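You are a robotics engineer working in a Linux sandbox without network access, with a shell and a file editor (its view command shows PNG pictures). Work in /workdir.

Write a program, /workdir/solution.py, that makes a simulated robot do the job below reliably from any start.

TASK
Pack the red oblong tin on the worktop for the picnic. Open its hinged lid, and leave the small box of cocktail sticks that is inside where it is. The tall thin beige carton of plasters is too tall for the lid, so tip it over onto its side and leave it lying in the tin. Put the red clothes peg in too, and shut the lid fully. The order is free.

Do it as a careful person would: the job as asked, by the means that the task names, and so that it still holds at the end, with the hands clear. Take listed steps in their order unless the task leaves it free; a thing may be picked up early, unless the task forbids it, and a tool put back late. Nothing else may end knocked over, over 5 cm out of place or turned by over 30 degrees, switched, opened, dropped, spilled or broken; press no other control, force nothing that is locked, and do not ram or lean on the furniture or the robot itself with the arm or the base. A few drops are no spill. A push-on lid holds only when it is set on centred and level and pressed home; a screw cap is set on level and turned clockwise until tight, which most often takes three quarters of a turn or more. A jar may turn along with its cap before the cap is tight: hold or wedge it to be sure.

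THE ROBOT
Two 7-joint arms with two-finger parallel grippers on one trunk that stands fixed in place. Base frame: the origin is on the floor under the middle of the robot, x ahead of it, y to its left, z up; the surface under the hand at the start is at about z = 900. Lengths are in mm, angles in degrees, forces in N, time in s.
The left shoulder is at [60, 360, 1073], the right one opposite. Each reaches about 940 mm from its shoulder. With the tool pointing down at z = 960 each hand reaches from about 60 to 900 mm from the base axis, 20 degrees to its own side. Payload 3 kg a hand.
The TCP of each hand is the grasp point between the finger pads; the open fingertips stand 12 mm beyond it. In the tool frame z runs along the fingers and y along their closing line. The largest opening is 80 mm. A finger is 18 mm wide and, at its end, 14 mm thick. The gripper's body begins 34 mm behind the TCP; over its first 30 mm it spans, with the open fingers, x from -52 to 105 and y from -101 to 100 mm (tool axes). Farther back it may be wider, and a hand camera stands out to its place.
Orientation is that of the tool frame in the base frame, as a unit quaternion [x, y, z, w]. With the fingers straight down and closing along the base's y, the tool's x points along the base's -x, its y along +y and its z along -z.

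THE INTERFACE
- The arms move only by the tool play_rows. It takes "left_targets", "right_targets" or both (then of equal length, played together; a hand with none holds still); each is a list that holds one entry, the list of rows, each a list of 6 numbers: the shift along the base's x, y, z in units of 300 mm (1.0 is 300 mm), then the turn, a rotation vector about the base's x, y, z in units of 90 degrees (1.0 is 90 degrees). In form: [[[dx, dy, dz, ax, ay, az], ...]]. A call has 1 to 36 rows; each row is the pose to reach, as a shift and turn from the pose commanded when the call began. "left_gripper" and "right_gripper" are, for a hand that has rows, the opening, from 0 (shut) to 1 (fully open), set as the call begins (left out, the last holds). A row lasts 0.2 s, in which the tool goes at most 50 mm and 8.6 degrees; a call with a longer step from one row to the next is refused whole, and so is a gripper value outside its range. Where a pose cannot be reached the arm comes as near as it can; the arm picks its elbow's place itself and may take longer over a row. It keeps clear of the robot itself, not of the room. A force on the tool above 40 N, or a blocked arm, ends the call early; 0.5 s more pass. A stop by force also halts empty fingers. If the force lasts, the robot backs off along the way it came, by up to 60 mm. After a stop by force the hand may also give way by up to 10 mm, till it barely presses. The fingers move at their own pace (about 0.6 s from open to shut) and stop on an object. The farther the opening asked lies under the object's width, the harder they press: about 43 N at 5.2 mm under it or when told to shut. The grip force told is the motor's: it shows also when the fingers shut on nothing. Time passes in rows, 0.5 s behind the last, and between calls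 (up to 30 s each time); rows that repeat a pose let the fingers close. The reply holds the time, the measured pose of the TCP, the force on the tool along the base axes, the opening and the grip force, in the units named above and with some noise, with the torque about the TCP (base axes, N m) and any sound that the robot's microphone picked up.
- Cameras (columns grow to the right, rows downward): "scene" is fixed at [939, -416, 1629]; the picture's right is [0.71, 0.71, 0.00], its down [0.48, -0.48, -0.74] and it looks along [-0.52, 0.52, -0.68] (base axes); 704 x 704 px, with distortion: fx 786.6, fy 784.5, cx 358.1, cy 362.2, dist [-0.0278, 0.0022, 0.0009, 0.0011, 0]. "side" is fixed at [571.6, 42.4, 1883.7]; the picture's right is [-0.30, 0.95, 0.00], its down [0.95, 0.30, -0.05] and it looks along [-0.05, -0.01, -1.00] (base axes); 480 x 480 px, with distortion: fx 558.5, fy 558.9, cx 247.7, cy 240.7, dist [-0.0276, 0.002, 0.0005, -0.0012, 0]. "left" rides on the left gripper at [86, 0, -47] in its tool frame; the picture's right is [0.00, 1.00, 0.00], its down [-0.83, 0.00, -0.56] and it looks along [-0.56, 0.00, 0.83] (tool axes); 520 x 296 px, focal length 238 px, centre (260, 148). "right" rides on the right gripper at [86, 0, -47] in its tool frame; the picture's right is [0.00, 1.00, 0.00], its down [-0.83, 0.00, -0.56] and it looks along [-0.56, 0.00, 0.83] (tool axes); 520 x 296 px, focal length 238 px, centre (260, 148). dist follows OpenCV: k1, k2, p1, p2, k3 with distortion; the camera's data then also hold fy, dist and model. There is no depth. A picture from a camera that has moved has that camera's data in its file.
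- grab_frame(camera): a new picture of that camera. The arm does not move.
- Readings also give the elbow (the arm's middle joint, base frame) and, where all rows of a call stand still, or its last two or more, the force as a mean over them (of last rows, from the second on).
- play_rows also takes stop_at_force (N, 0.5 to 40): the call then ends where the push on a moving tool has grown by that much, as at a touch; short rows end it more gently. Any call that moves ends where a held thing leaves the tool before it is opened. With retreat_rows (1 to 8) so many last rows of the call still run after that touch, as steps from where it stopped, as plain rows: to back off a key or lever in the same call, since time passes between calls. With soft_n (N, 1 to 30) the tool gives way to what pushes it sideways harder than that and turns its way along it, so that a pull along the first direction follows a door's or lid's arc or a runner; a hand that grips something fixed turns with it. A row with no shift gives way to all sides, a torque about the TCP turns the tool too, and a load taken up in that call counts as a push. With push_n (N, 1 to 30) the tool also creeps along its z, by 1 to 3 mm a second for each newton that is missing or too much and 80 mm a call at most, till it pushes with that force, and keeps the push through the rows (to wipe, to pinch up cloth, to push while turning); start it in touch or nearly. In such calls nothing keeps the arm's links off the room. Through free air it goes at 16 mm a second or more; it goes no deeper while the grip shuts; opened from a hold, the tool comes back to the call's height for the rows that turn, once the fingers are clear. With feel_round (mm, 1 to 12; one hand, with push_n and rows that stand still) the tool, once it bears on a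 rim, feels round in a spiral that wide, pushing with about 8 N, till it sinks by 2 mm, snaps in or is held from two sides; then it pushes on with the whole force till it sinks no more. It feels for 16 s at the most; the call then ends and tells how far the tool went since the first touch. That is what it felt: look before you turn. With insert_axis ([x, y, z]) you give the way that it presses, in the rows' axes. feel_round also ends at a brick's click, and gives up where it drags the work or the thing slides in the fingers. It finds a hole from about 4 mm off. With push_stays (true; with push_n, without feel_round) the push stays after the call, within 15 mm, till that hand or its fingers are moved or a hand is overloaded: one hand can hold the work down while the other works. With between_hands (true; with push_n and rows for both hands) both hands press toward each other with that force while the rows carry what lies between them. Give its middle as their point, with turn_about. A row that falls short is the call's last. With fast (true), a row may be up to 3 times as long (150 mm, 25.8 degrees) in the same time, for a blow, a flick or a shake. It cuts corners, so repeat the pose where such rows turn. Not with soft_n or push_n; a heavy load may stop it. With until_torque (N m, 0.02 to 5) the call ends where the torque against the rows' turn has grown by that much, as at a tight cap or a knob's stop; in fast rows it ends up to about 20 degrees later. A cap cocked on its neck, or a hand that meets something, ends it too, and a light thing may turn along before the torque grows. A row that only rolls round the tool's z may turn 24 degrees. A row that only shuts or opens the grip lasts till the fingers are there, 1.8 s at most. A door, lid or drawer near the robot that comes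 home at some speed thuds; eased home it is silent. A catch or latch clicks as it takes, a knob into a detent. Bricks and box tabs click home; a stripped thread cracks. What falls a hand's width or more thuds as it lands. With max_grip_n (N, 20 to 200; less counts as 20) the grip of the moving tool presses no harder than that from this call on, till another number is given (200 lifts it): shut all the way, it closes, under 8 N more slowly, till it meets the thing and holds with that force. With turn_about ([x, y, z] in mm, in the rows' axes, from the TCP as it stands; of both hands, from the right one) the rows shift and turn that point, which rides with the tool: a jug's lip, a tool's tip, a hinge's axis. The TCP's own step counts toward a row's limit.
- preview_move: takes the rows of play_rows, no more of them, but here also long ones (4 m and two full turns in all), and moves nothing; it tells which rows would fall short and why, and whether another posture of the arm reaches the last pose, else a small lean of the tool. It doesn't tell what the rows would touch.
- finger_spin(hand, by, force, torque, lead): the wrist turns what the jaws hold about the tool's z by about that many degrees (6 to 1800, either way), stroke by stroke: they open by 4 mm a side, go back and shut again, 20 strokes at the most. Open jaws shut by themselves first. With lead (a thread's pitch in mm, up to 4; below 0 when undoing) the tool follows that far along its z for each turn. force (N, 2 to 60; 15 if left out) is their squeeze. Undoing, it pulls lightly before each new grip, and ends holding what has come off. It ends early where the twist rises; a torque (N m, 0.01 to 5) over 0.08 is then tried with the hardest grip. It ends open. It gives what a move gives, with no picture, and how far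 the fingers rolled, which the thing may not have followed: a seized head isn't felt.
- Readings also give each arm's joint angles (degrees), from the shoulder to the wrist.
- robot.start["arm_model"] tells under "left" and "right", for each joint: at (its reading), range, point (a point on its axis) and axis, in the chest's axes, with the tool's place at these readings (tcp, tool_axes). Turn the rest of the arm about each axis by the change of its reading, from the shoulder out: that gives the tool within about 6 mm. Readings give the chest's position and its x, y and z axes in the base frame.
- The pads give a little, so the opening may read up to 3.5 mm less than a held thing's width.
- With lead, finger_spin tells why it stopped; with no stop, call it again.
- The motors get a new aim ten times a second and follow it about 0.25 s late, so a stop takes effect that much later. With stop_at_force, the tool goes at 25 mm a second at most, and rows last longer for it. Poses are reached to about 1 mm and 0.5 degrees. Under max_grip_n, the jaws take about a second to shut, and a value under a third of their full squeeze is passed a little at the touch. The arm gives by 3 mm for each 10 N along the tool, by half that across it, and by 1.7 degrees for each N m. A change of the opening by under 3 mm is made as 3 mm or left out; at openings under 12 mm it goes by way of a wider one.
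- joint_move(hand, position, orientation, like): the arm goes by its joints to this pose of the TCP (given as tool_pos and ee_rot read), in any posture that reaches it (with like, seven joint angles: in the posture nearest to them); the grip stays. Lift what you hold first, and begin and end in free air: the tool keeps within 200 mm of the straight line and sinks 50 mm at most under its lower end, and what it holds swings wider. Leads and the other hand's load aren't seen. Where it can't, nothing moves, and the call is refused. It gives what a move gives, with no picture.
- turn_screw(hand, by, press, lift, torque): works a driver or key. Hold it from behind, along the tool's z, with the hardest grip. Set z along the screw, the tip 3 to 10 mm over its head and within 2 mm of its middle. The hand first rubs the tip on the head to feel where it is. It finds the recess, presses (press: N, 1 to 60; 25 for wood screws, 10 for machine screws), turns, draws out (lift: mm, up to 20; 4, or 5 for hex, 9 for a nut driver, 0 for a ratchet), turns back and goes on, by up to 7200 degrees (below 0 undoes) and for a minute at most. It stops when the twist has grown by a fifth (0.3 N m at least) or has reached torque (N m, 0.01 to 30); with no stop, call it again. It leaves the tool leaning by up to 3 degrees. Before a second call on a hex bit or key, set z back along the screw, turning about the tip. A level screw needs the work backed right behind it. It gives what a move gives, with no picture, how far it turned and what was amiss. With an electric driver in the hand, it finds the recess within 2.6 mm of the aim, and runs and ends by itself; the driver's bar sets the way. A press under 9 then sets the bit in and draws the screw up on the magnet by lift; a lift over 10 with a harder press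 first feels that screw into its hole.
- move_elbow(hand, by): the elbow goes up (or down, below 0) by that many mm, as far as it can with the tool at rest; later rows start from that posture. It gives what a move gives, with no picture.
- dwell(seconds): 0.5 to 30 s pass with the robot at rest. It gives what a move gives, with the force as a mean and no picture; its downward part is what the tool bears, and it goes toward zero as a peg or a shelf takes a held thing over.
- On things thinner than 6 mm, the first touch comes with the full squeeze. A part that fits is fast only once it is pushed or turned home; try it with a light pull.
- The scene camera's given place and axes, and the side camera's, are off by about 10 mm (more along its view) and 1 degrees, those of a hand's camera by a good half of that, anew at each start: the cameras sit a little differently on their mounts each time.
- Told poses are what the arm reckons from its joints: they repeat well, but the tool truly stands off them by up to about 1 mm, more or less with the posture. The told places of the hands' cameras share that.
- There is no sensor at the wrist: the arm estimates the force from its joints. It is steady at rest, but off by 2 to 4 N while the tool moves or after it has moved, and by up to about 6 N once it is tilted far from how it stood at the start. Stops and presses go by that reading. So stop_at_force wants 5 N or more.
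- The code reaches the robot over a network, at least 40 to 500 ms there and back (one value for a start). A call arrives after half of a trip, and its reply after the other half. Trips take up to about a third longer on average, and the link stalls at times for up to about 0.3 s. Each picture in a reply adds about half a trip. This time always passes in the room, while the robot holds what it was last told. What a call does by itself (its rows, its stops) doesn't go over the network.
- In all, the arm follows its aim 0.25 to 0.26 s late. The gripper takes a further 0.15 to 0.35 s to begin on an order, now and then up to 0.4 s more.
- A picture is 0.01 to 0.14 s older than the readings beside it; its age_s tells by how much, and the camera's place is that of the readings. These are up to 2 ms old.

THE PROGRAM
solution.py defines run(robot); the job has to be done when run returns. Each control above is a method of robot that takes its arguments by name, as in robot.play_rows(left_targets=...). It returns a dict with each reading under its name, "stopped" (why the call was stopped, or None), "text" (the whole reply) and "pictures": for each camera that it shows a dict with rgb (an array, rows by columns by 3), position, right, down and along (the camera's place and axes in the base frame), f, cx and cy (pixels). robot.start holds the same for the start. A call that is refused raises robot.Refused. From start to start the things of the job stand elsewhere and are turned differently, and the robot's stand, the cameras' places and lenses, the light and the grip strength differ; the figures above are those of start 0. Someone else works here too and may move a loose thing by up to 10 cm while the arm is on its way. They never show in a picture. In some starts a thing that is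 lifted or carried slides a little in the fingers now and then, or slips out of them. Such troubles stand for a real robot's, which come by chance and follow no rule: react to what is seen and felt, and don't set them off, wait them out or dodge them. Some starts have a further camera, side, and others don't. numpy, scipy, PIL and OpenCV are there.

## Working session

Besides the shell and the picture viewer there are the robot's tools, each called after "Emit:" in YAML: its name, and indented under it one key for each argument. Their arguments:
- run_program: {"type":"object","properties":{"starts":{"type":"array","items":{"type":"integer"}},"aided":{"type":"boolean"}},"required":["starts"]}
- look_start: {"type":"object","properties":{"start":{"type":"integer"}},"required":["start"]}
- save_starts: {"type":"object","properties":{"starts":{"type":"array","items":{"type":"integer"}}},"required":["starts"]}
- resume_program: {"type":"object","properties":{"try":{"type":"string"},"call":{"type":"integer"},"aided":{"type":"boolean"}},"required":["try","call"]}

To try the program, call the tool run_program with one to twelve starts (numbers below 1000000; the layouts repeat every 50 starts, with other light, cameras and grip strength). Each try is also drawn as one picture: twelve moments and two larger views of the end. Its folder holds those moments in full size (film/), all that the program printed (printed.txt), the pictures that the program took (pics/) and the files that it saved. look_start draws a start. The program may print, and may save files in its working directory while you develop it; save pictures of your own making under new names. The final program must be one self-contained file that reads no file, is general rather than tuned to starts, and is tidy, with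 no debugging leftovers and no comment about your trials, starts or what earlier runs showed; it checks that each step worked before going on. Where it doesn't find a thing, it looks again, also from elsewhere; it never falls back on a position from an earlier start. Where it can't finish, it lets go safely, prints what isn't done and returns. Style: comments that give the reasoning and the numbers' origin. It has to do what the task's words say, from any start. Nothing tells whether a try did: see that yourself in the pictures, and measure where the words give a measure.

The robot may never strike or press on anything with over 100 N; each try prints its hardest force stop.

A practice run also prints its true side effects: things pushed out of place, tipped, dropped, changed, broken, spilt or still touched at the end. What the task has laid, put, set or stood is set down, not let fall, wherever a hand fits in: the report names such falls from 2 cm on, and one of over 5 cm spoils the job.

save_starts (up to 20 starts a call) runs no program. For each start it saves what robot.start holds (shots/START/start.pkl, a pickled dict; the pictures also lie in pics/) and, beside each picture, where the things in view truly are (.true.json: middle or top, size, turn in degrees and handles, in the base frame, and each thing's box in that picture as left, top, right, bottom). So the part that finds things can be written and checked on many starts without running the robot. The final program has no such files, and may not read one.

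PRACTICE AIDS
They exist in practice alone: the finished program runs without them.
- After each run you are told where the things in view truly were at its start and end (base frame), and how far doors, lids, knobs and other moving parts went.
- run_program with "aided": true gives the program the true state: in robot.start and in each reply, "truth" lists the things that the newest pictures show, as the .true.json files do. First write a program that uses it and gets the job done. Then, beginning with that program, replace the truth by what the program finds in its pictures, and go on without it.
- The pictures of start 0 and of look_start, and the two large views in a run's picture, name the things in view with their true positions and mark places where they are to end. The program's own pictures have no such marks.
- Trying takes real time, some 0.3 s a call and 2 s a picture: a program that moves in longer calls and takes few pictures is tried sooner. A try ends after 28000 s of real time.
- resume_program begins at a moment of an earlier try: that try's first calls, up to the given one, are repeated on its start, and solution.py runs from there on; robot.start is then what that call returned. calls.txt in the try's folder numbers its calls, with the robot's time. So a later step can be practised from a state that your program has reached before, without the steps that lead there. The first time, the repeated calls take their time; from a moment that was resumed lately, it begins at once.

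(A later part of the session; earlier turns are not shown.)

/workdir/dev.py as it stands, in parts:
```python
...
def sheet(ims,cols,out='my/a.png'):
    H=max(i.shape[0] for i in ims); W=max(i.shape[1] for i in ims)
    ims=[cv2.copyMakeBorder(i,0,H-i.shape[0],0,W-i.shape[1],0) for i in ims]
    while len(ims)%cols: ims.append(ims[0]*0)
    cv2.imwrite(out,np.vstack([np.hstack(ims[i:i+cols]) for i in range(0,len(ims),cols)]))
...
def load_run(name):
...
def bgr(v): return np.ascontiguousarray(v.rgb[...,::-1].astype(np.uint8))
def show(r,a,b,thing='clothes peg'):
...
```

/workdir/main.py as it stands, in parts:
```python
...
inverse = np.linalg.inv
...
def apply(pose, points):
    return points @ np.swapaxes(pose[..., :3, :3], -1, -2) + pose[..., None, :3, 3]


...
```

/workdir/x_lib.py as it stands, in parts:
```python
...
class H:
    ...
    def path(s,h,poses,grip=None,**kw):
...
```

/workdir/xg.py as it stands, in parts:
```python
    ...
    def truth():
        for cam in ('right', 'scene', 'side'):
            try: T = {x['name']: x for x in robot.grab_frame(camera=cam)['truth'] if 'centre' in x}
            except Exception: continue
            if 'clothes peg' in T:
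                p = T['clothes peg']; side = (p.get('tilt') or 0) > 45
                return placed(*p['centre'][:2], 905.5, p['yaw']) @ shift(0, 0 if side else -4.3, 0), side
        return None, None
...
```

```bash
cd /workdir; cut -c1-230 runs/018_start67/log.txt
```

```text
   37 v7 tin (659.8 -54.0 900.0|93.9 p-0.0) 0.00 0.59
   37 v7 carton (639.2 268.5 955.0|-0.8 p-0.0)h110 0.57
   37 v7 peg (580.9 -194.8 905.5|-99.5 p-0.0)h11 0.69
   37 v7 lettering [0.05 0.21]
   37 v7 move carton right (729.0 -200.0 935.0|-163.9 p90.0) 0.00 (700.7 -228.3 955.0|-135.0 p45.0)
   71 v8 carton (640.2 268.5 955.0|-1.2 p-0.0)h110 0.70 (640.2 268.5 955.0|-1.2 p-0.0)h110 0.70
   80 v9 width 24.50 25
   82 v10 width 24.50 25
   94 v11 width 24.50 25
   96 v11 put short 0.92 None
  103 v12 carton (730.0 -199.2 935.0|-135.0 p-0.0)h70 0.70 (728.1 -203.6 935.0|43.2 p-0.0)h70 0.63
  103 v12 move peg right (684.0 -360.0 905.5|157.5 p-0.0) 3.00 (689.5 -362.3 913.2|157.5 p-0.0)
  110 v13 peg (580.9 -194.1 905.5|-99.5 p-0.0)h11 0.71 (580.9 -194.1 905.5|-99.5 p-0.0)h11 0.71
  119 v14 width 12.60 12
  121 v15 width 12.60 12
  130 v16 width 12.60 12
  132 v16 put short 0.50 None
  138 v17 peg (684.2 -359.5 905.5|157.5 p-0.0)h11 0.73 (684.2 -359.5 905.5|157.5 p-0.0)h11 0.73
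  138 v17 lid right -10.00 180.00
  145 v18 tin (660.2 -53.5 900.0|-86.4 p-0.0) 0.00 0.45
  161 v18 lid short 0.60 28.00 None
  170 v18 lid left -20.00 0.00
  175 v19 tin (659.2 -55.0 900.0|-85.8 p-0.0) 70.10 0.50
  184 v19 push short 0.56 None
  190 v20 tin (660.2 -56.0 900.0|-86.4 p-0.0) 102.80 0.53
  190 v20 inside sticks (723.8 -52.3 916.5|94.2 p-0.0)h25 0.79 (0.2 63.6 16.5|-179.4 p-0.0)
  197 v20 move peg right (678.7 -62.9 928.2|-86.4 p33.0) 0 (677.5 -43.8 952.1|-86.4 p7.0)
  202 v21 peg (683.2 -359.0 905.5|157.5 p-0.0)h11 0.74 (683.4 -359.2 905.5|157.5 p-0.0)h11 0.74
  211 v22 width 0.00 10
  218 v22 MISHAP the peg isn't in the fingers as it should be
  253 v30 tin (660.4 -56.9 900.0|-86.2 p-0.0) 104.90 0.51
  287 v31 tin (660.4 -56.4 900.0|-86.2 p-0.0) 103.40 0.53
  287 v31 inside carton (737.2 -24.3 916.5|95.9 p-0.0)h25 0.21 (-27.0 78.7 16.5|-177.8 p-0.0)
  287 v31 inside peg (578.0 -109.0 909.5|121.1 p-0.0)h11 0.12 (47.1 -85.7 9.5|-152.6 p-0.0)
  287 v31 carton (728.6 -201.7 935.0|45.0 p-0.0)h70 0.72
  287 v31 peg (707.3 -423.7 905.5|165.4 p-0.0)h11 0.65
  306 v31 move peg right (684.0 -360.0 905.5|157.5 p-0.0) 3.00 (689.5 -362.3 913.2|-22.5 p0.0)
  312 v32 peg (705.3 -422.7 905.5|165.4 p-0.0)h11 0.49 (705.4 -422.7 905.5|165.4 p-0.0)h11 0.49
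  321 v33 width 12.60 12
  323 v34 width 12.60 12
  324 v35 width 12.60 12
  326 v35 put short 0.72 None
  333 v36 peg (684.2 -359.5 905.5|157.1 p-0.0)h11 0.47 (684.4 -359.5 905.5|157.1 p-0.0)h11 0.47
  333 v36 move peg right (678.9 -63.2 928.2|-86.2 p33.0) 0 (677.7 -44.2 952.1|-86.2 p7.0)
  344 v37 peg (685.5 -359.8 905.5|157.1 p-0.0)h11 0.75 (685.6 -359.8 905.5|157.1 p-0.0)h11 0.75
  353 v38 width 10.10 10
  355 v39 width 10.10 10
  355 v39 call 149 STOP {}
  358 v39 MISHAP the right hand met something or lost what it held
  393 v47 tin (660.9 -56.7 900.0|-85.8 p-0.0) 103.55 0.51
  424 v48 tin (660.4 -56.2 900.0|-86.1 p-0.0) 103.55 0.52
  424 v48 inside carton (634.5 -2.9 939.0|4.1 p-0.0)h70 0.19 (-54.9 -22.3 39.0|90.2 p-0.0)
  424 v48 inside peg (577.0 -16.3 909.5|119.3 p-0.0)h11 0.12 (-45.5 -80.5 9.5|-154.6 p-0.0)
  424 v48 carton (728.6 -201.7 935.0|45.0 p-0.0)h70 0.63
  424 v48 peg (768.5 -355.9 905.5|160.7 p-0.0)h11 0.64
  441 v48 move peg right (684.0 -360.0 905.5|157.5 p-0.0) 3.00 (689.5 -362.3 913.2|157.5 p-0.0)
  445 v49 peg (768.2 -355.1 905.5|161.1 p-0.0)h11 0.73 (768.1 -355.2 905.5|161.1 p-0.0)h11 0.73
  454 v50 width 12.20 12
  456 v51 width 12.20 12
  460 v52 width 12.20 12
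  462 v52 put short 0.57 None
  468 v53 peg (684.0 -359.5 905.5|157.5 p-0.0)h11 0.73 (683.9 -359.5 905.5|157.5 p-0.0)h11 0.73
  468 v53 move peg right (678.9 -62.9 928.2|-86.1 p33.0) 0 (677.6 -43.9 952.1|-86.1 p7.0)
  474 v54 peg (683.2 -359.2 905.5|157.5 p-0.0)h11 0.74 (683.2 -359.2 905.5|157.5 p-0.0)h11 0.74
  483 v55 width 10.10 10
  485 v56 width 10.10 10
  486 v56 call 205 STOP {'heard': 'thud'}
  491 v56 MISHAP the right hand met something or lost what it held
  526 v64 tin (660.7 -56.7 900.0|-85.8 p-0.0) 103.55 0.52
  557 v65 tin (660.2 -55.7 900.0|-86.1 p-0.0) 103.25 0.53
  557 v65 inside carton (737.0 -23.6 916.5|95.4 p-0.0)h25 0.22 (-26.8 78.9 16.5|-178.5 p-0.0)
  557 v65 inside peg (588.0 -110.4 909.5|-77.0 p-0.0)h11 0.10 (49.7 -75.7 9.5|9.1 p-0.0)
  557 v65 carton (728.6 -202.0 935.0|44.7 p-0.0)h70 0.68
  557 v65 peg (674.9 -297.9 905.5|-148.4 p-0.0)h11 0.67
  575 v65 move peg right (684.0 -360.0 905.5|157.5 p-0.0) 3.00 (689.5 -362.3 913.2|157.5 p-0.0)
  579 v66 peg (674.7 -297.4 905.5|-148.4 p-0.0)h11 0.72 (674.8 -297.3 905.5|-148.4 p-0.0)h11 0.72
  588 v67 width 12.20 12
  590 v68 width 12.20 12
  596 v69 width 12.20 12
  598 v69 put short 0.55 None
  604 v70 peg (683.5 -359.5 905.5|157.5 p-0.0)h11 0.73 (683.7 -359.5 905.5|157.5 p-0.0)h11 0.73
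  604 v70 move peg right (678.7 -62.4 928.2|-86.1 p33.0) 0 (677.4 -43.4 952.1|-86.1 p7.0)
  610 v71 peg (683.0 -359.0 905.5|157.5 p-0.0)h11 0.74 (683.0 -359.0 905.5|157.5 p-0.0)h11 0.74
  620 v72 width 10.10 10
  621 v73 width 10.10 10
  630 v74 width 10.10 10
  630 v74 tin (660.2 -54.7 900.0|-86.1 p-0.0) 101.45 0.53
  635 v74 put short 1.25 None
  645 v75 tin (659.2 -56.2 900.0|-86.7 p-0.0) 103.25 0.57
  645 v75 inside peg (677.2 -59.0 909.5|-79.7 p-0.0)h11 0.70 (3.9 17.8 9.5|7.0 p-0.0)
  645 v75 move carton right (623.2 -58.2 939.0|93.3 p-0.0) 0.00 (623.2 -58.2 959.0|-86.7 p0.0)
  650 v76 carton (728.6 -201.0 935.0|45.0 p-0.0)h70 0.75 (719.4 -210.2 935.0|44.7 p-0.0)h70 0.64
  659 v77 width 24.50 25
  661 v78 width 24.10 25
  666 v79 width 24.10 25
  666 v79 tin (670.2 -52.7 900.0|-86.1 p-0.0) 94.25 0.04
  669 v80 width 24.10 25
  674 v81 width 23.80 25
  674 v81 call 288 STOP {}
  676 v81 put short 23.65 STOP
  676 v81 call 289 STOP {}
  679 v81 call 291 STOP {}
  687 v81 MISHAP the tin isn't where it was
  724 v89 tin (573.1 70.0 900.0|-103.8 p-0.0) 102.95 0.51
  750 v90 tin (573.6 70.5 900.0|-104.1 p-0.0) 102.95 0.51
  750 v90 inside carton (548.5 133.3 939.0|166.0 p-0.0)h70 0.20 (-54.8 -39.6 39.0|-89.9 p-0.0)
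  750 v90 carton (727.9 -200.6 935.0|45.0 p-0.0)h70 0.65
  763 v90 move carton right (538.6 79.3 939.0|75.9 p-0.0) 0.00 (538.6 79.3 959.0|-104.1 p0.0)
  769 v91 carton (727.9 -199.6 935.0|45.0 p-0.0)h70 0.70 (718.8 -208.8 935.0|45.0 p-0.0)h70 0.59
  778 v92 width 24.10 25
  780 v93 width 24.50 25
  785 v94 width 24.50 25
  785 v94 tin (574.1 71.0 900.0|-103.5 p-0.0) 101.75 0.56
  790 v94 put short 2.00 None
  804 v95 tin (572.1 71.0 900.0|-104.1 p-0.0) 103.55 0.54
  804 v95 inside carton (534.2 80.3 939.0|71.1 p-0.0)h70 0.68 (0.2 -39.0 39.0|175.2 p-0.0)
  808 v95 lid left 0.00 0.00
  813 v96 tin (574.1 69.0 900.0|-102.6 p-0.0) 105.05 0.42
  824 v96 call 347  {'heard': 'click'}
  829 v96 shut short 1.38 None
  829 v96 call 348 STOP {}
  830 v96 gape 1.00 [-3.30 -1.10 0.30] STOP
  837 v96 cpu 248.89
```

View /workdir/runs/018_start67/film.png

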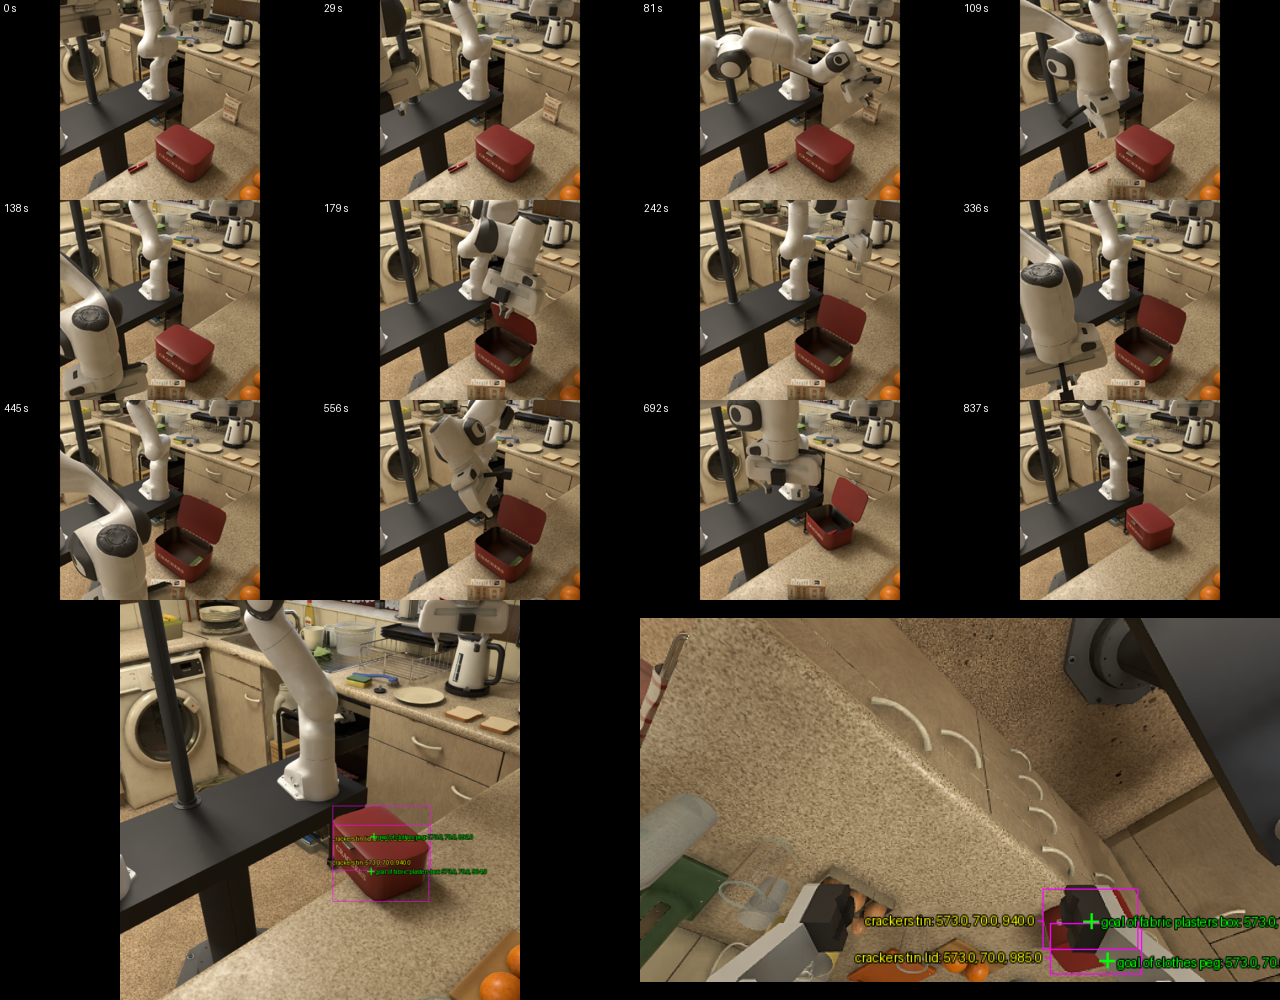

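```bash
cd /workdir; python3 - <<'E'
from dev import *
V,C=load_run('018_start67')
show('018_start67',V[75].call,V[81].call+6,'crackers tin')
for i in range(75,82): print(i,{k:(v['centre'],v['yaw'],v.get('tilt')) for k,v in V[i].truth.items() if k in('crackers tin','fabric plasters box')})
sheet([bgr(V[i]) for i in range(76,82)],2)
E
```

```text
018_start67
  269 look v75 [([660.0, -56.0, 940.0], 4.0, 0)]
  271 r 13 0.75 t 649.2 [729.0, -202.4, 1075.5] F [-1.3, 0.2, 0.5] w 59.1  
  272 r 2 0.75 t 650.3 [728.2, -201.3, 1025.4] F [-0.5, 0.0, 1.6] w 59.1  
  273 look v76 [([660.0, -56.0, 940.0], 4.0, 0)]
  274 r 14 stop t 654.2 [728.6, -201.4, 957.7] F [0.4, 0.9, 2.7] w 59.1  
  275 r 3 stop t 655.5 [728.9, -201.2, 954.7] F [-0.2, -1.4, 0.7] w 59.1  
  276 r 8 max_ 0.0 t 659.2 [728.9, -201.2, 954.6] F [-0.2, -1.4, 0.6] w 24.5  
  277 look v77 [([660.0, -56.0, 940.0], 4.0, 0)]
  278 r 5 stop t 661.2 [728.3, -201.1, 974.8] F [-1.3, -1.7, -0.3] w 24.1  
  279 look v78 [([660.0, -56.0, 940.0], 4.0, 0)]
  280 r 4 t 663.0 [728.2, -200.4, 1049.6] F [-1.4, -0.3, -0.1] w 24.1  
  281 r 12 t 666.1 [623.4, -58.1, 1050.3] F [-1.1, -0.7, 0.9] w 24.1  
  282 look v79 [([573.0, 71.0, 940.0], -14.0, 0)]
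  283 r 8 max_ 0.0 t 668.8 [623.5, -58.1, 1050.2] F [-1.3, -0.2, 0.9] w 24.1  
  284 look v80 [([573.0, 71.0, 940.0], -14.0, 0)]
  285 r 12 t 672.7 [728.5, -201.3, 1050.4] F [-0.2, 0.7, 1.3] w 23.8  
  286 r 4 t 674.2 [728.7, -201.5, 979.2] F [-2.9, -2.2, 9.3] w 23.8  
  287 look v81 [([573.0, 70.0, 940.0], -14.0, 0)]
  288 r 5 stop t 675.7 [729.2, -201.1, 978.5] F [-0.3, -1.6, 2.5] w 23.8 row 2 (right hand): the force on the tool changed 
  289 r 1 stop t 677.0 [728.9, -200.8, 978.5] F [0.2, -0.6, 2.3] w 23.8 row 1 (right hand): the force on the tool changed 
  290 r 8 max_ 0.0 t 679.3 [729.1, -200.7, 978.9] F [-0.6, -0.5, 1.7] w 23.8  
  291 r 14 stop t 680.4 [729.0, -201.0, 978.5] F [-1.6, -0.6, 1.4] w 23.8 row 2 (right hand): the force on the tool changed 
  292 r 8 max_ 0.4225 t 683.1 [728.0, -200.5, 978.6] F [-0.5, -0.1, 1.3] w 33.6  
  293 r 15 stop t 686.8 [728.4, -200.6, 1048.2] F [-2.3, -0.3, 1.3] w 33.6  
75 {'fabric plasters box': ([728.0, -201.0, 935.0], -45.0, 90), 'crackers tin': ([660.0, -56.0, 940.0], 4.0, 0)}
76 {'fabric plasters box': ([728.0, -201.0, 935.0], -45.0, 90), 'crackers tin': ([660.0, -56.0, 940.0], 4.0, 0)}
77 {'fabric plasters box': ([728.0, -201.0, 935.0], -44.0, 90), 'crackers tin': ([660.0, -56.0, 940.0], 4.0, 0)}
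78 {'fabric plasters box': ([728.0, -201.0, 935.0], 135.0, 90), 'crackers tin': ([660.0, -56.0, 940.0], 4.0, 0)}
79 {'fabric plasters box': ([623.0, -58.0, 1010.0], 133.0, 90), 'crackers tin': ([573.0, 71.0, 940.0], -14.0, 0)}
80 {'fabric plasters box': ([623.0, -58.0, 1010.0], 134.0, 90), 'crackers tin': ([573.0, 71.0, 940.0], -14.0, 0)}
81 {'fabric plasters box': ([729.0, -201.0, 935.0], -36.0, 90), 'crackers tin': ([573.0, 70.0, 940.0], -14.0, 0)}
```

View /workdir/my/a.png

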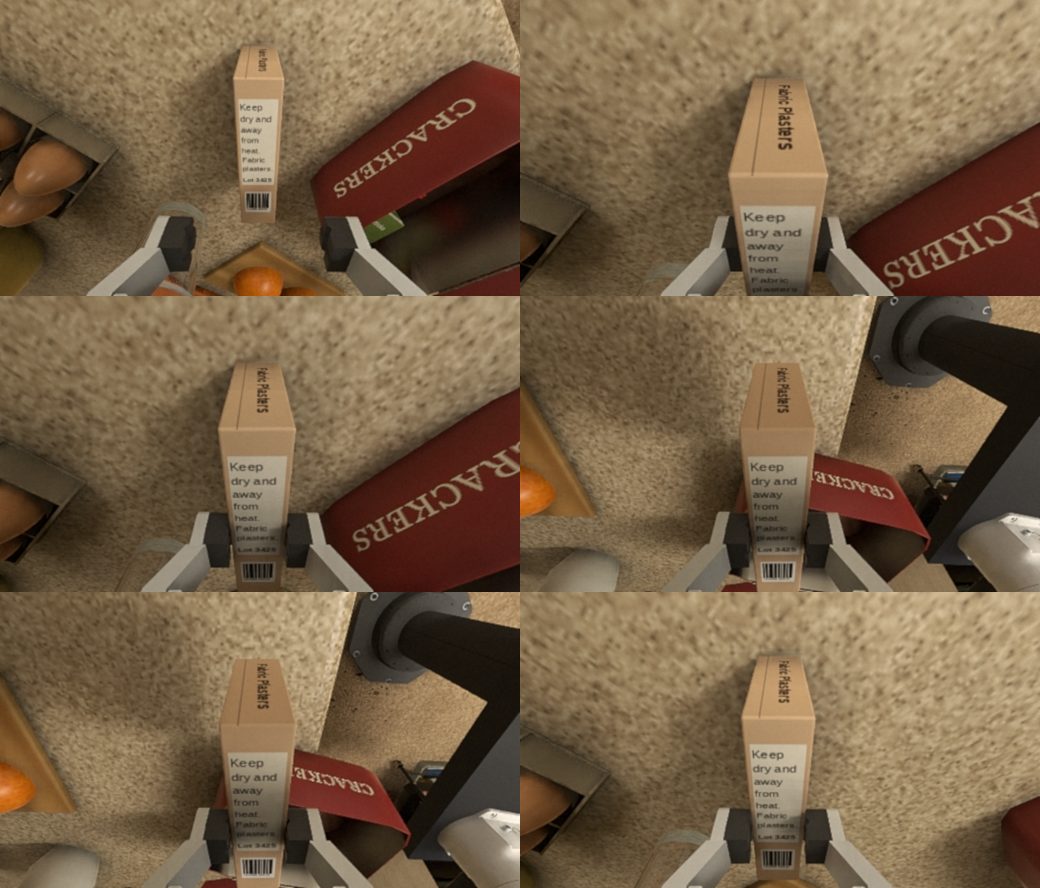

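```bash
cd /workdir; cat > t17.py <<'E'
# slides of held things
from dev import *
for r in sorted(glob.glob('runs/0[01]*')):
    r=r[5:]
    if not any(r.startswith(a) for a in sys.argv[1:]) or not os.path.exists(f'runs/{r}/log.pkl'): continue
    try: V,C=load_run(r)
    except Exception as e: print(r,'ERR',e); continue
    ref=None
    for i,v in enumerate(V):
        w=v.where[-1] if v.where[-1]!='look' else v.where[-2]
        wh=[x for x in v.where if x in('take','put')]
        if not wh or 'look_inside' in v.where or not (5<v.opening<30 or 66<v.opening<73): ref=None; continue
        best=None
        for n in('clothes peg','fabric plasters box'):
            if n in v.truth:
                p=apply(inverse(v.tool),np.array([v.truth[n]['centre']]))[0]
                if best is None or np.linalg.norm(p)<np.linalg.norm(best[1]): best=n,p,v.truth[n]
        if best is None: continue
        if wh[-1]=='take': ref=best; continue
        if ref and ref[0]==best[0]:
            d=best[1]-ref[1]
            if np.linalg.norm(d)>3.5: print(r,'v%d'%i,best[0][:7],'ref',ref[1],'slide tool',d,'world',v.tool[:3,:3]@d,'w',v.opening,'tilt',ref[2].get('tilt'),best[2].get('tilt'))
E
python3 t17.py 009 012 013 017 018; python3 - <<'E'
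from dev import *
for r,a in (('018_start67',21),):
    V,C=load_run(r); show(r,V[a].call,V[a+1].call+2)
E
grep -B3 -A3 MISHAP runs/018_start64/log.txt runs/018_start78/log.txt| cut -c1-200
```

```text
009_start1 v11 fabric  ref [ 3.69 -0.28 44.02] slide tool [16.89  0.39  7.51] world [  1.7   10.7  -14.98] w 24.2 tilt 0 4
009_start1 v12 fabric  ref [ 3.69 -0.28 44.02] slide tool [16.58  0.88  6.62] world [  9.26 -10.53  11.08] w 24.2 tilt 0 94
012_start22 v30 clothes ref [-23.67   5.83   2.22] slide tool [-1.99 -0.34 10.1 ] world [ -1.32   0.82 -10.18] w 10.4 tilt 0 19
012_start22 v31 clothes ref [-23.67   5.83   2.22] slide tool [-1.98 -0.34 10.11] world [ -1.33   0.83 -10.19] w 10.4 tilt 0 19
012_start22 v94 clothes ref [18.06 -0.43 26.8 ] slide tool [-3.59  0.83  1.06] world [ 1.15  3.5  -1.06] w 10.6 tilt 90 90
012_start22 v115 fabric  ref [ 1.66 -0.59 20.16] slide tool [-1.89 -0.4  20.7 ] world [ -2.07   0.41 -20.68] w 24.0 tilt 90 90
012_start22 v116 fabric  ref [ 1.66 -0.59 20.16] slide tool [  0.74  -5.48 119.6 ] world [   0.36    5.65 -119.6 ] w 10.6 tilt 90 90
012_start6 v11 fabric  ref [-23.63  -0.07  38.95] slide tool [-88.85 -16.86  31.83] world [-11.03 -15.26 -94.01] w 12.2 tilt 0 1
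017_start22 v46 fabric  ref [24.4  -1.46 33.55] slide tool [-27.37   3.17  15.78] world [ -8.93 -29.35   8.21] w 69.0 tilt 90 148
017_start37 v26 clothes ref [10.87 -4.37  7.12] slide tool [ 4.35 -0.01 -0.53] world [-3.93 -1.66 -1.  ] w 11.5 tilt 1 1
017_start38 v11 fabric  ref [-14.04   0.12  43.21] slide tool [ 6.69 -0.34 13.97] world [ -2.33  -4.76 -14.56] w 24.2 tilt 0 81
018_start64 v18 clothes ref [22.95 -4.44 22.28] slide tool [-11.19   0.85  18.13] world [ -0.58  -2.43 -21.17] w 6.1 tilt 0 0
018_start67 v78 fabric  ref [ 2.17  0.59 19.29] slide tool [-0.32 -0.04 20.36] world [  0.36   0.27 -20.36] w 24.1 tilt 90 90
018_start67 v79 fabric  ref [ 2.17  0.59 19.29] slide tool [-0.86 -0.11 20.66] world [  0.02   0.85 -20.67] w 24.1 tilt 90 90
018_start67 v80 fabric  ref [ 2.17  0.59 19.29] slide tool [-0.89 -0.02 20.54] world [ -0.08   0.89 -20.54] w 24.1 tilt 90 90
018_start67 v81 fabric  ref [ 2.17  0.59 19.29] slide tool [-0.74 -0.36 24.81] world [  1.     0.29 -24.8 ] w 23.8 tilt 90 90
018_start70 v20 clothes ref [22.24 -4.92 22.25] slide tool [7.5  0.09 5.53] world [ 6.38 -2.2  -6.43] w 8.3 tilt 0 38
018_start78 v10 fabric  ref [25.27 -0.09 37.65] slide tool [13.44  0.19  1.12] world [ -4.94   2.93 -12.2 ] w 24.3 tilt 0 0
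018_start78 v11 fabric  ref [25.27 -0.09 37.65] slide tool [13.32 -0.7   1.14] world [-10.93  -5.24   5.68] w 24.3 tilt 0 90
018_start67
  88 look v21 [([681.0, -364.0, 905.0], 157.0, 0)]
  89 r 14 stop t 205.5 [711.9, -370.4, 918.1] F [1.7, -1.3, 1.9] w 35.0  
  90 r 4 stop t 207.1 [709.5, -370.1, 915.2] F [1.3, -2.2, 1.4] w 35.0  
  91 r 8 max_ 0.0 t 210.6 [709.6, -370.1, 915.1] F [1.9, -2.1, 0.7] w 0.0  
  92 look v22 [([706.0, -427.0, 905.0], 165.0, 0)]
  93 r 8 max_ 0.45 t 213.8 [709.6, -370.1, 915.2] F [2.0, -2.0, 1.2] w 36.0  
  94 r 15 stop t 217.5 [738.4, -382.0, 978.3] F [-0.7, -2.1, 0.0] w 36.0  
runs/018_start64/log.txt-  180 v17 call 75 STOP {}
runs/018_start64/log.txt-  182 v18 width 6.10 10
runs/018_start64/log.txt-  204 v19 width 0.00 10
runs/018_start64/log.txt:  206 v19 MISHAP the peg isn't in the fingers as it should be
runs/018_start64/log.txt-  248 v27 tin (627.0 35.2 900.0|36.4 p-0.0) 104.00 0.60
runs/018_start64/log.txt-  280 v28 tin (627.0 35.2 900.0|36.4 p-0.0) 102.80 0.65
runs/018_start64/log.txt-  280 v28 inside carton (564.3 90.9 916.5|36.3 p-0.0)h25 0.34 (-17.3 82.0 16.5|-0.2 p-0.0)
--
runs/018_start78/log.txt-  124 v14 width 12.90 12
runs/018_start78/log.txt-  126 v15 width 12.90 12
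runs/018_start78/log.txt-  131 v15 call 54 STOP {}
runs/018_start78/log.txt:  135 v15 MISHAP the left hand met something or lost what it held
runs/018_start78/log.txt-  170 v23 tin (603.8 63.3 900.0|145.5 p-0.0) 0.00 0.55
runs/018_start78/log.txt-  170 v23 carton (624.4 236.5 935.0|22.8 p-0.0)h70 0.67
runs/018_start78/log.txt-  170 v23 peg (677.2 -200.9 905.5|-24.1 p-0.0)h11 0.70
```

```bash
cd /workdir; python3 - <<'E'
from dev import *
ims=[]
for r,a,b in (('018_start64',16,19),('018_start70',18,21)):
    V,C=load_run(r); show(r,V[a].call,V[b].call+1)
    ims+=[bgr(V[i]) for i in range(a,b+1)]
V,C=load_run('018_start67'); ims+=[bgr(V[i]) for i in (21,22,38,39)]
show('018_start67',V[37].call,V[39].call+3);show('018_start67',V[54].call,V[56].call+3)
sheet(ims,4); im=cv2.imread('my/a.png'); cv2.imwrite('my/a.png',cv2.resize(im,None,fx=.75,fy=.75,interpolation=cv2.INTER_AREA))
E
grep -A8 "v17 move\|v17 inside" runs/018_start70/log.txt | cut -c1-200
```

```text
018_start64
  70 look v16 [([695.0, -216.0, 905.0], 55.0, 0)]
  71 r 14 stop t 175.5 [680.9, -244.2, 917.5] F [0.2, -0.4, 0.5] w 36.1  
  72 r 3 stop t 176.8 [682.5, -243.2, 915.1] F [3.1, -1.4, 1.6] w 36.1  
  73 r 8 max_ 0.0 t 180.5 [682.6, -243.3, 915.2] F [-0.2, -1.7, 0.1] w 10.3  
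  74 look v17 [([695.0, -216.0, 906.0], 55.0, 0)]
  75 r 4 stop t 182.3 [681.5, -243.9, 935.6] F [1.8, 0.0, -1.8] w 6.1 row 4 (right hand): the held thing left the tool; 
  76 look v18 [([694.0, -219.0, 905.0], 57.0, 0)]
  77 r 3 t 183.9 [681.1, -243.5, 985.6] F [0.8, -1.0, -1.1] w 0.0  
  78 r 20 t 188.6 [753.3, -162.0, 998.0] F [1.1, -0.1, -1.2] w 0.0  
  79 r 20 t 193.4 [787.9, -79.5, 1012.3] F [1.4, -0.7, 0.0] w 0.0  
  80 r 20 t 198.1 [739.4, -8.1, 1026.7] F [3.2, 0.6, -0.4] w 0.0  
  81 r 20 t 202.9 [622.6, 50.1, 1042.5] F [2.3, 0.5, 0.0] w 0.0  
  82 r 1 t 203.8 [617.1, 50.6, 1043.0] F [3.0, -2.0, 0.0] w 0.0  
  83 look v19 [([694.0, -219.0, 905.0], 57.0, 0)]
  84 r 8 max_ 0.0 t 206.3 [617.6, 50.7, 1043.1] F [2.1, 0.0, -0.9] w 0.0  
018_start70
  74 look v18 [([669.0, -458.0, 906.0], 45.0, 0)]
  75 r 5 stop t 177.9 [651.4, -481.5, 935.3] F [-0.2, 0.7, 0.2] w 10.4  
  76 look v19 [([669.0, -458.0, 926.0], 44.0, 1)]
  77 r 4 t 179.6 [651.5, -482.0, 1010.0] F [-1.2, 0.8, -1.4] w 10.4  
  78 r 20 t 184.2 [652.0, -336.1, 1019.2] F [1.2, -0.2, -0.1] w 10.4  
  79 r 20 t 188.8 [653.6, -187.2, 1027.9] F [-2.0, -0.5, -0.6] w 10.4  
  80 r 20 t 193.4 [654.5, -21.1, 1038.0] F [-0.9, -1.3, 0.5] w 10.1  
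  81 r 10 t 196.0 [655.3, 61.5, 1043.7] F [-1.6, -1.3, 1.2] w 8.3  
  82 look v20 [([681.0, 58.0, 1013.0], -18.0, 38)]
  83 r 20 stop t 201.0 [652.2, 64.3, 951.7] F [-1.9, -0.6, 0.0] w 8.3  
  84 r 8 max_ 0.22875 t 203.6 [652.2, 64.3, 951.6] F [-1.8, -0.5, 0.0] w 18.4  
  85 r 14 stop t 207.1 [660.1, 61.8, 1020.8] F [-3.6, -0.2, 0.4] w 18.4  
  86 r 2 t 208.1 [659.8, 61.5, 1075.5] F [-3.8, 0.0, -0.4] w 18.4  
  87 r 7 1.0 t 210.9 [626.6, 91.5, 1142.3] F [0.7, -2.1, 1.4] w 79.6  
  88 look v21 [([678.0, 58.0, 909.0], -14.0, 0)]
  89 r 19 1.0 t 217.2 [420.4, -500.0, 1250.6] F [-0.9, 1.3, 1.1] w 79.6  
018_start67
  142 look v37 [([684.0, -364.0, 905.0], 157.0, 0)]
  143 r 14 stop t 348.0 [713.2, -371.4, 917.5] F [-1.4, -0.7, 1.6] w 35.7  
  144 r 3 stop t 349.3 [712.1, -371.4, 915.8] F [-0.1, -0.9, 2.9] w 35.7  
  145 r 8 max_ 0.0 t 352.8 [712.1, -371.4, 915.8] F [-0.4, -0.6, 1.7] w 10.1  
  146 look v38 [([683.0, -364.0, 906.0], 157.0, 0)]
  147 r 4 stop t 354.6 [712.3, -370.8, 934.9] F [-0.7, -2.3, -1.1] w 10.1  
  148 look v39 [([684.0, -363.0, 925.0], 157.0, 0)]
  149 r 4 t 356.2 [712.7, -371.3, 1010.2] F [-2.3, -0.5, -0.4] w 0.0 row 4 (right hand): the held thing left the tool; 
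  150 r 8 max_ 0.0 t 358.5 [712.7, -371.3, 1010.2] F [-1.2, -1.0, 0.1] w 0.0  
  151 r 2 t 359.6 [712.4, -370.9, 1075.2] F [-0.1, -1.5, 2.4] w 0.0  
018_start67
  197 look v54 [([685.0, -355.0, 905.0], 157.0, 180)]
  198 r 14 stop t 477.8 [712.0, -370.8, 918.1] F [0.0, -1.3, 1.8] w 36.4  
  199 r 4 stop t 479.3 [710.0, -369.7, 915.5] F [-0.8, -1.0, 2.7] w 36.4  
  200 r 8 max_ 0.0 t 482.8 [709.7, -370.4, 915.5] F [0.2, -1.5, 4.8] w 10.1  
  201 look v55 [([684.0, -355.0, 905.0], 157.0, 180)]
  202 r 4 stop t 484.6 [710.1, -369.9, 934.1] F [-0.5, -2.1, 0.9] w 10.1  
  203 look v56 [([685.0, -355.0, 924.0], 157.0, 180)]
  204 r 4 t 486.4 [710.1, -369.8, 1009.3] F [0.4, -0.7, -0.2] w 10.1  
  205 r 20 t 488.9 [698.7, -260.4, 1020.7] F [-0.6, -0.3, 1.8] w 0.0 row 10 (right hand): the held thing left the tool thud
  206 r 8 max_ 0.0 t 491.1 [698.9, -260.6, 1020.5] F [-0.9, -0.4, 1.7] w 0.0  
```

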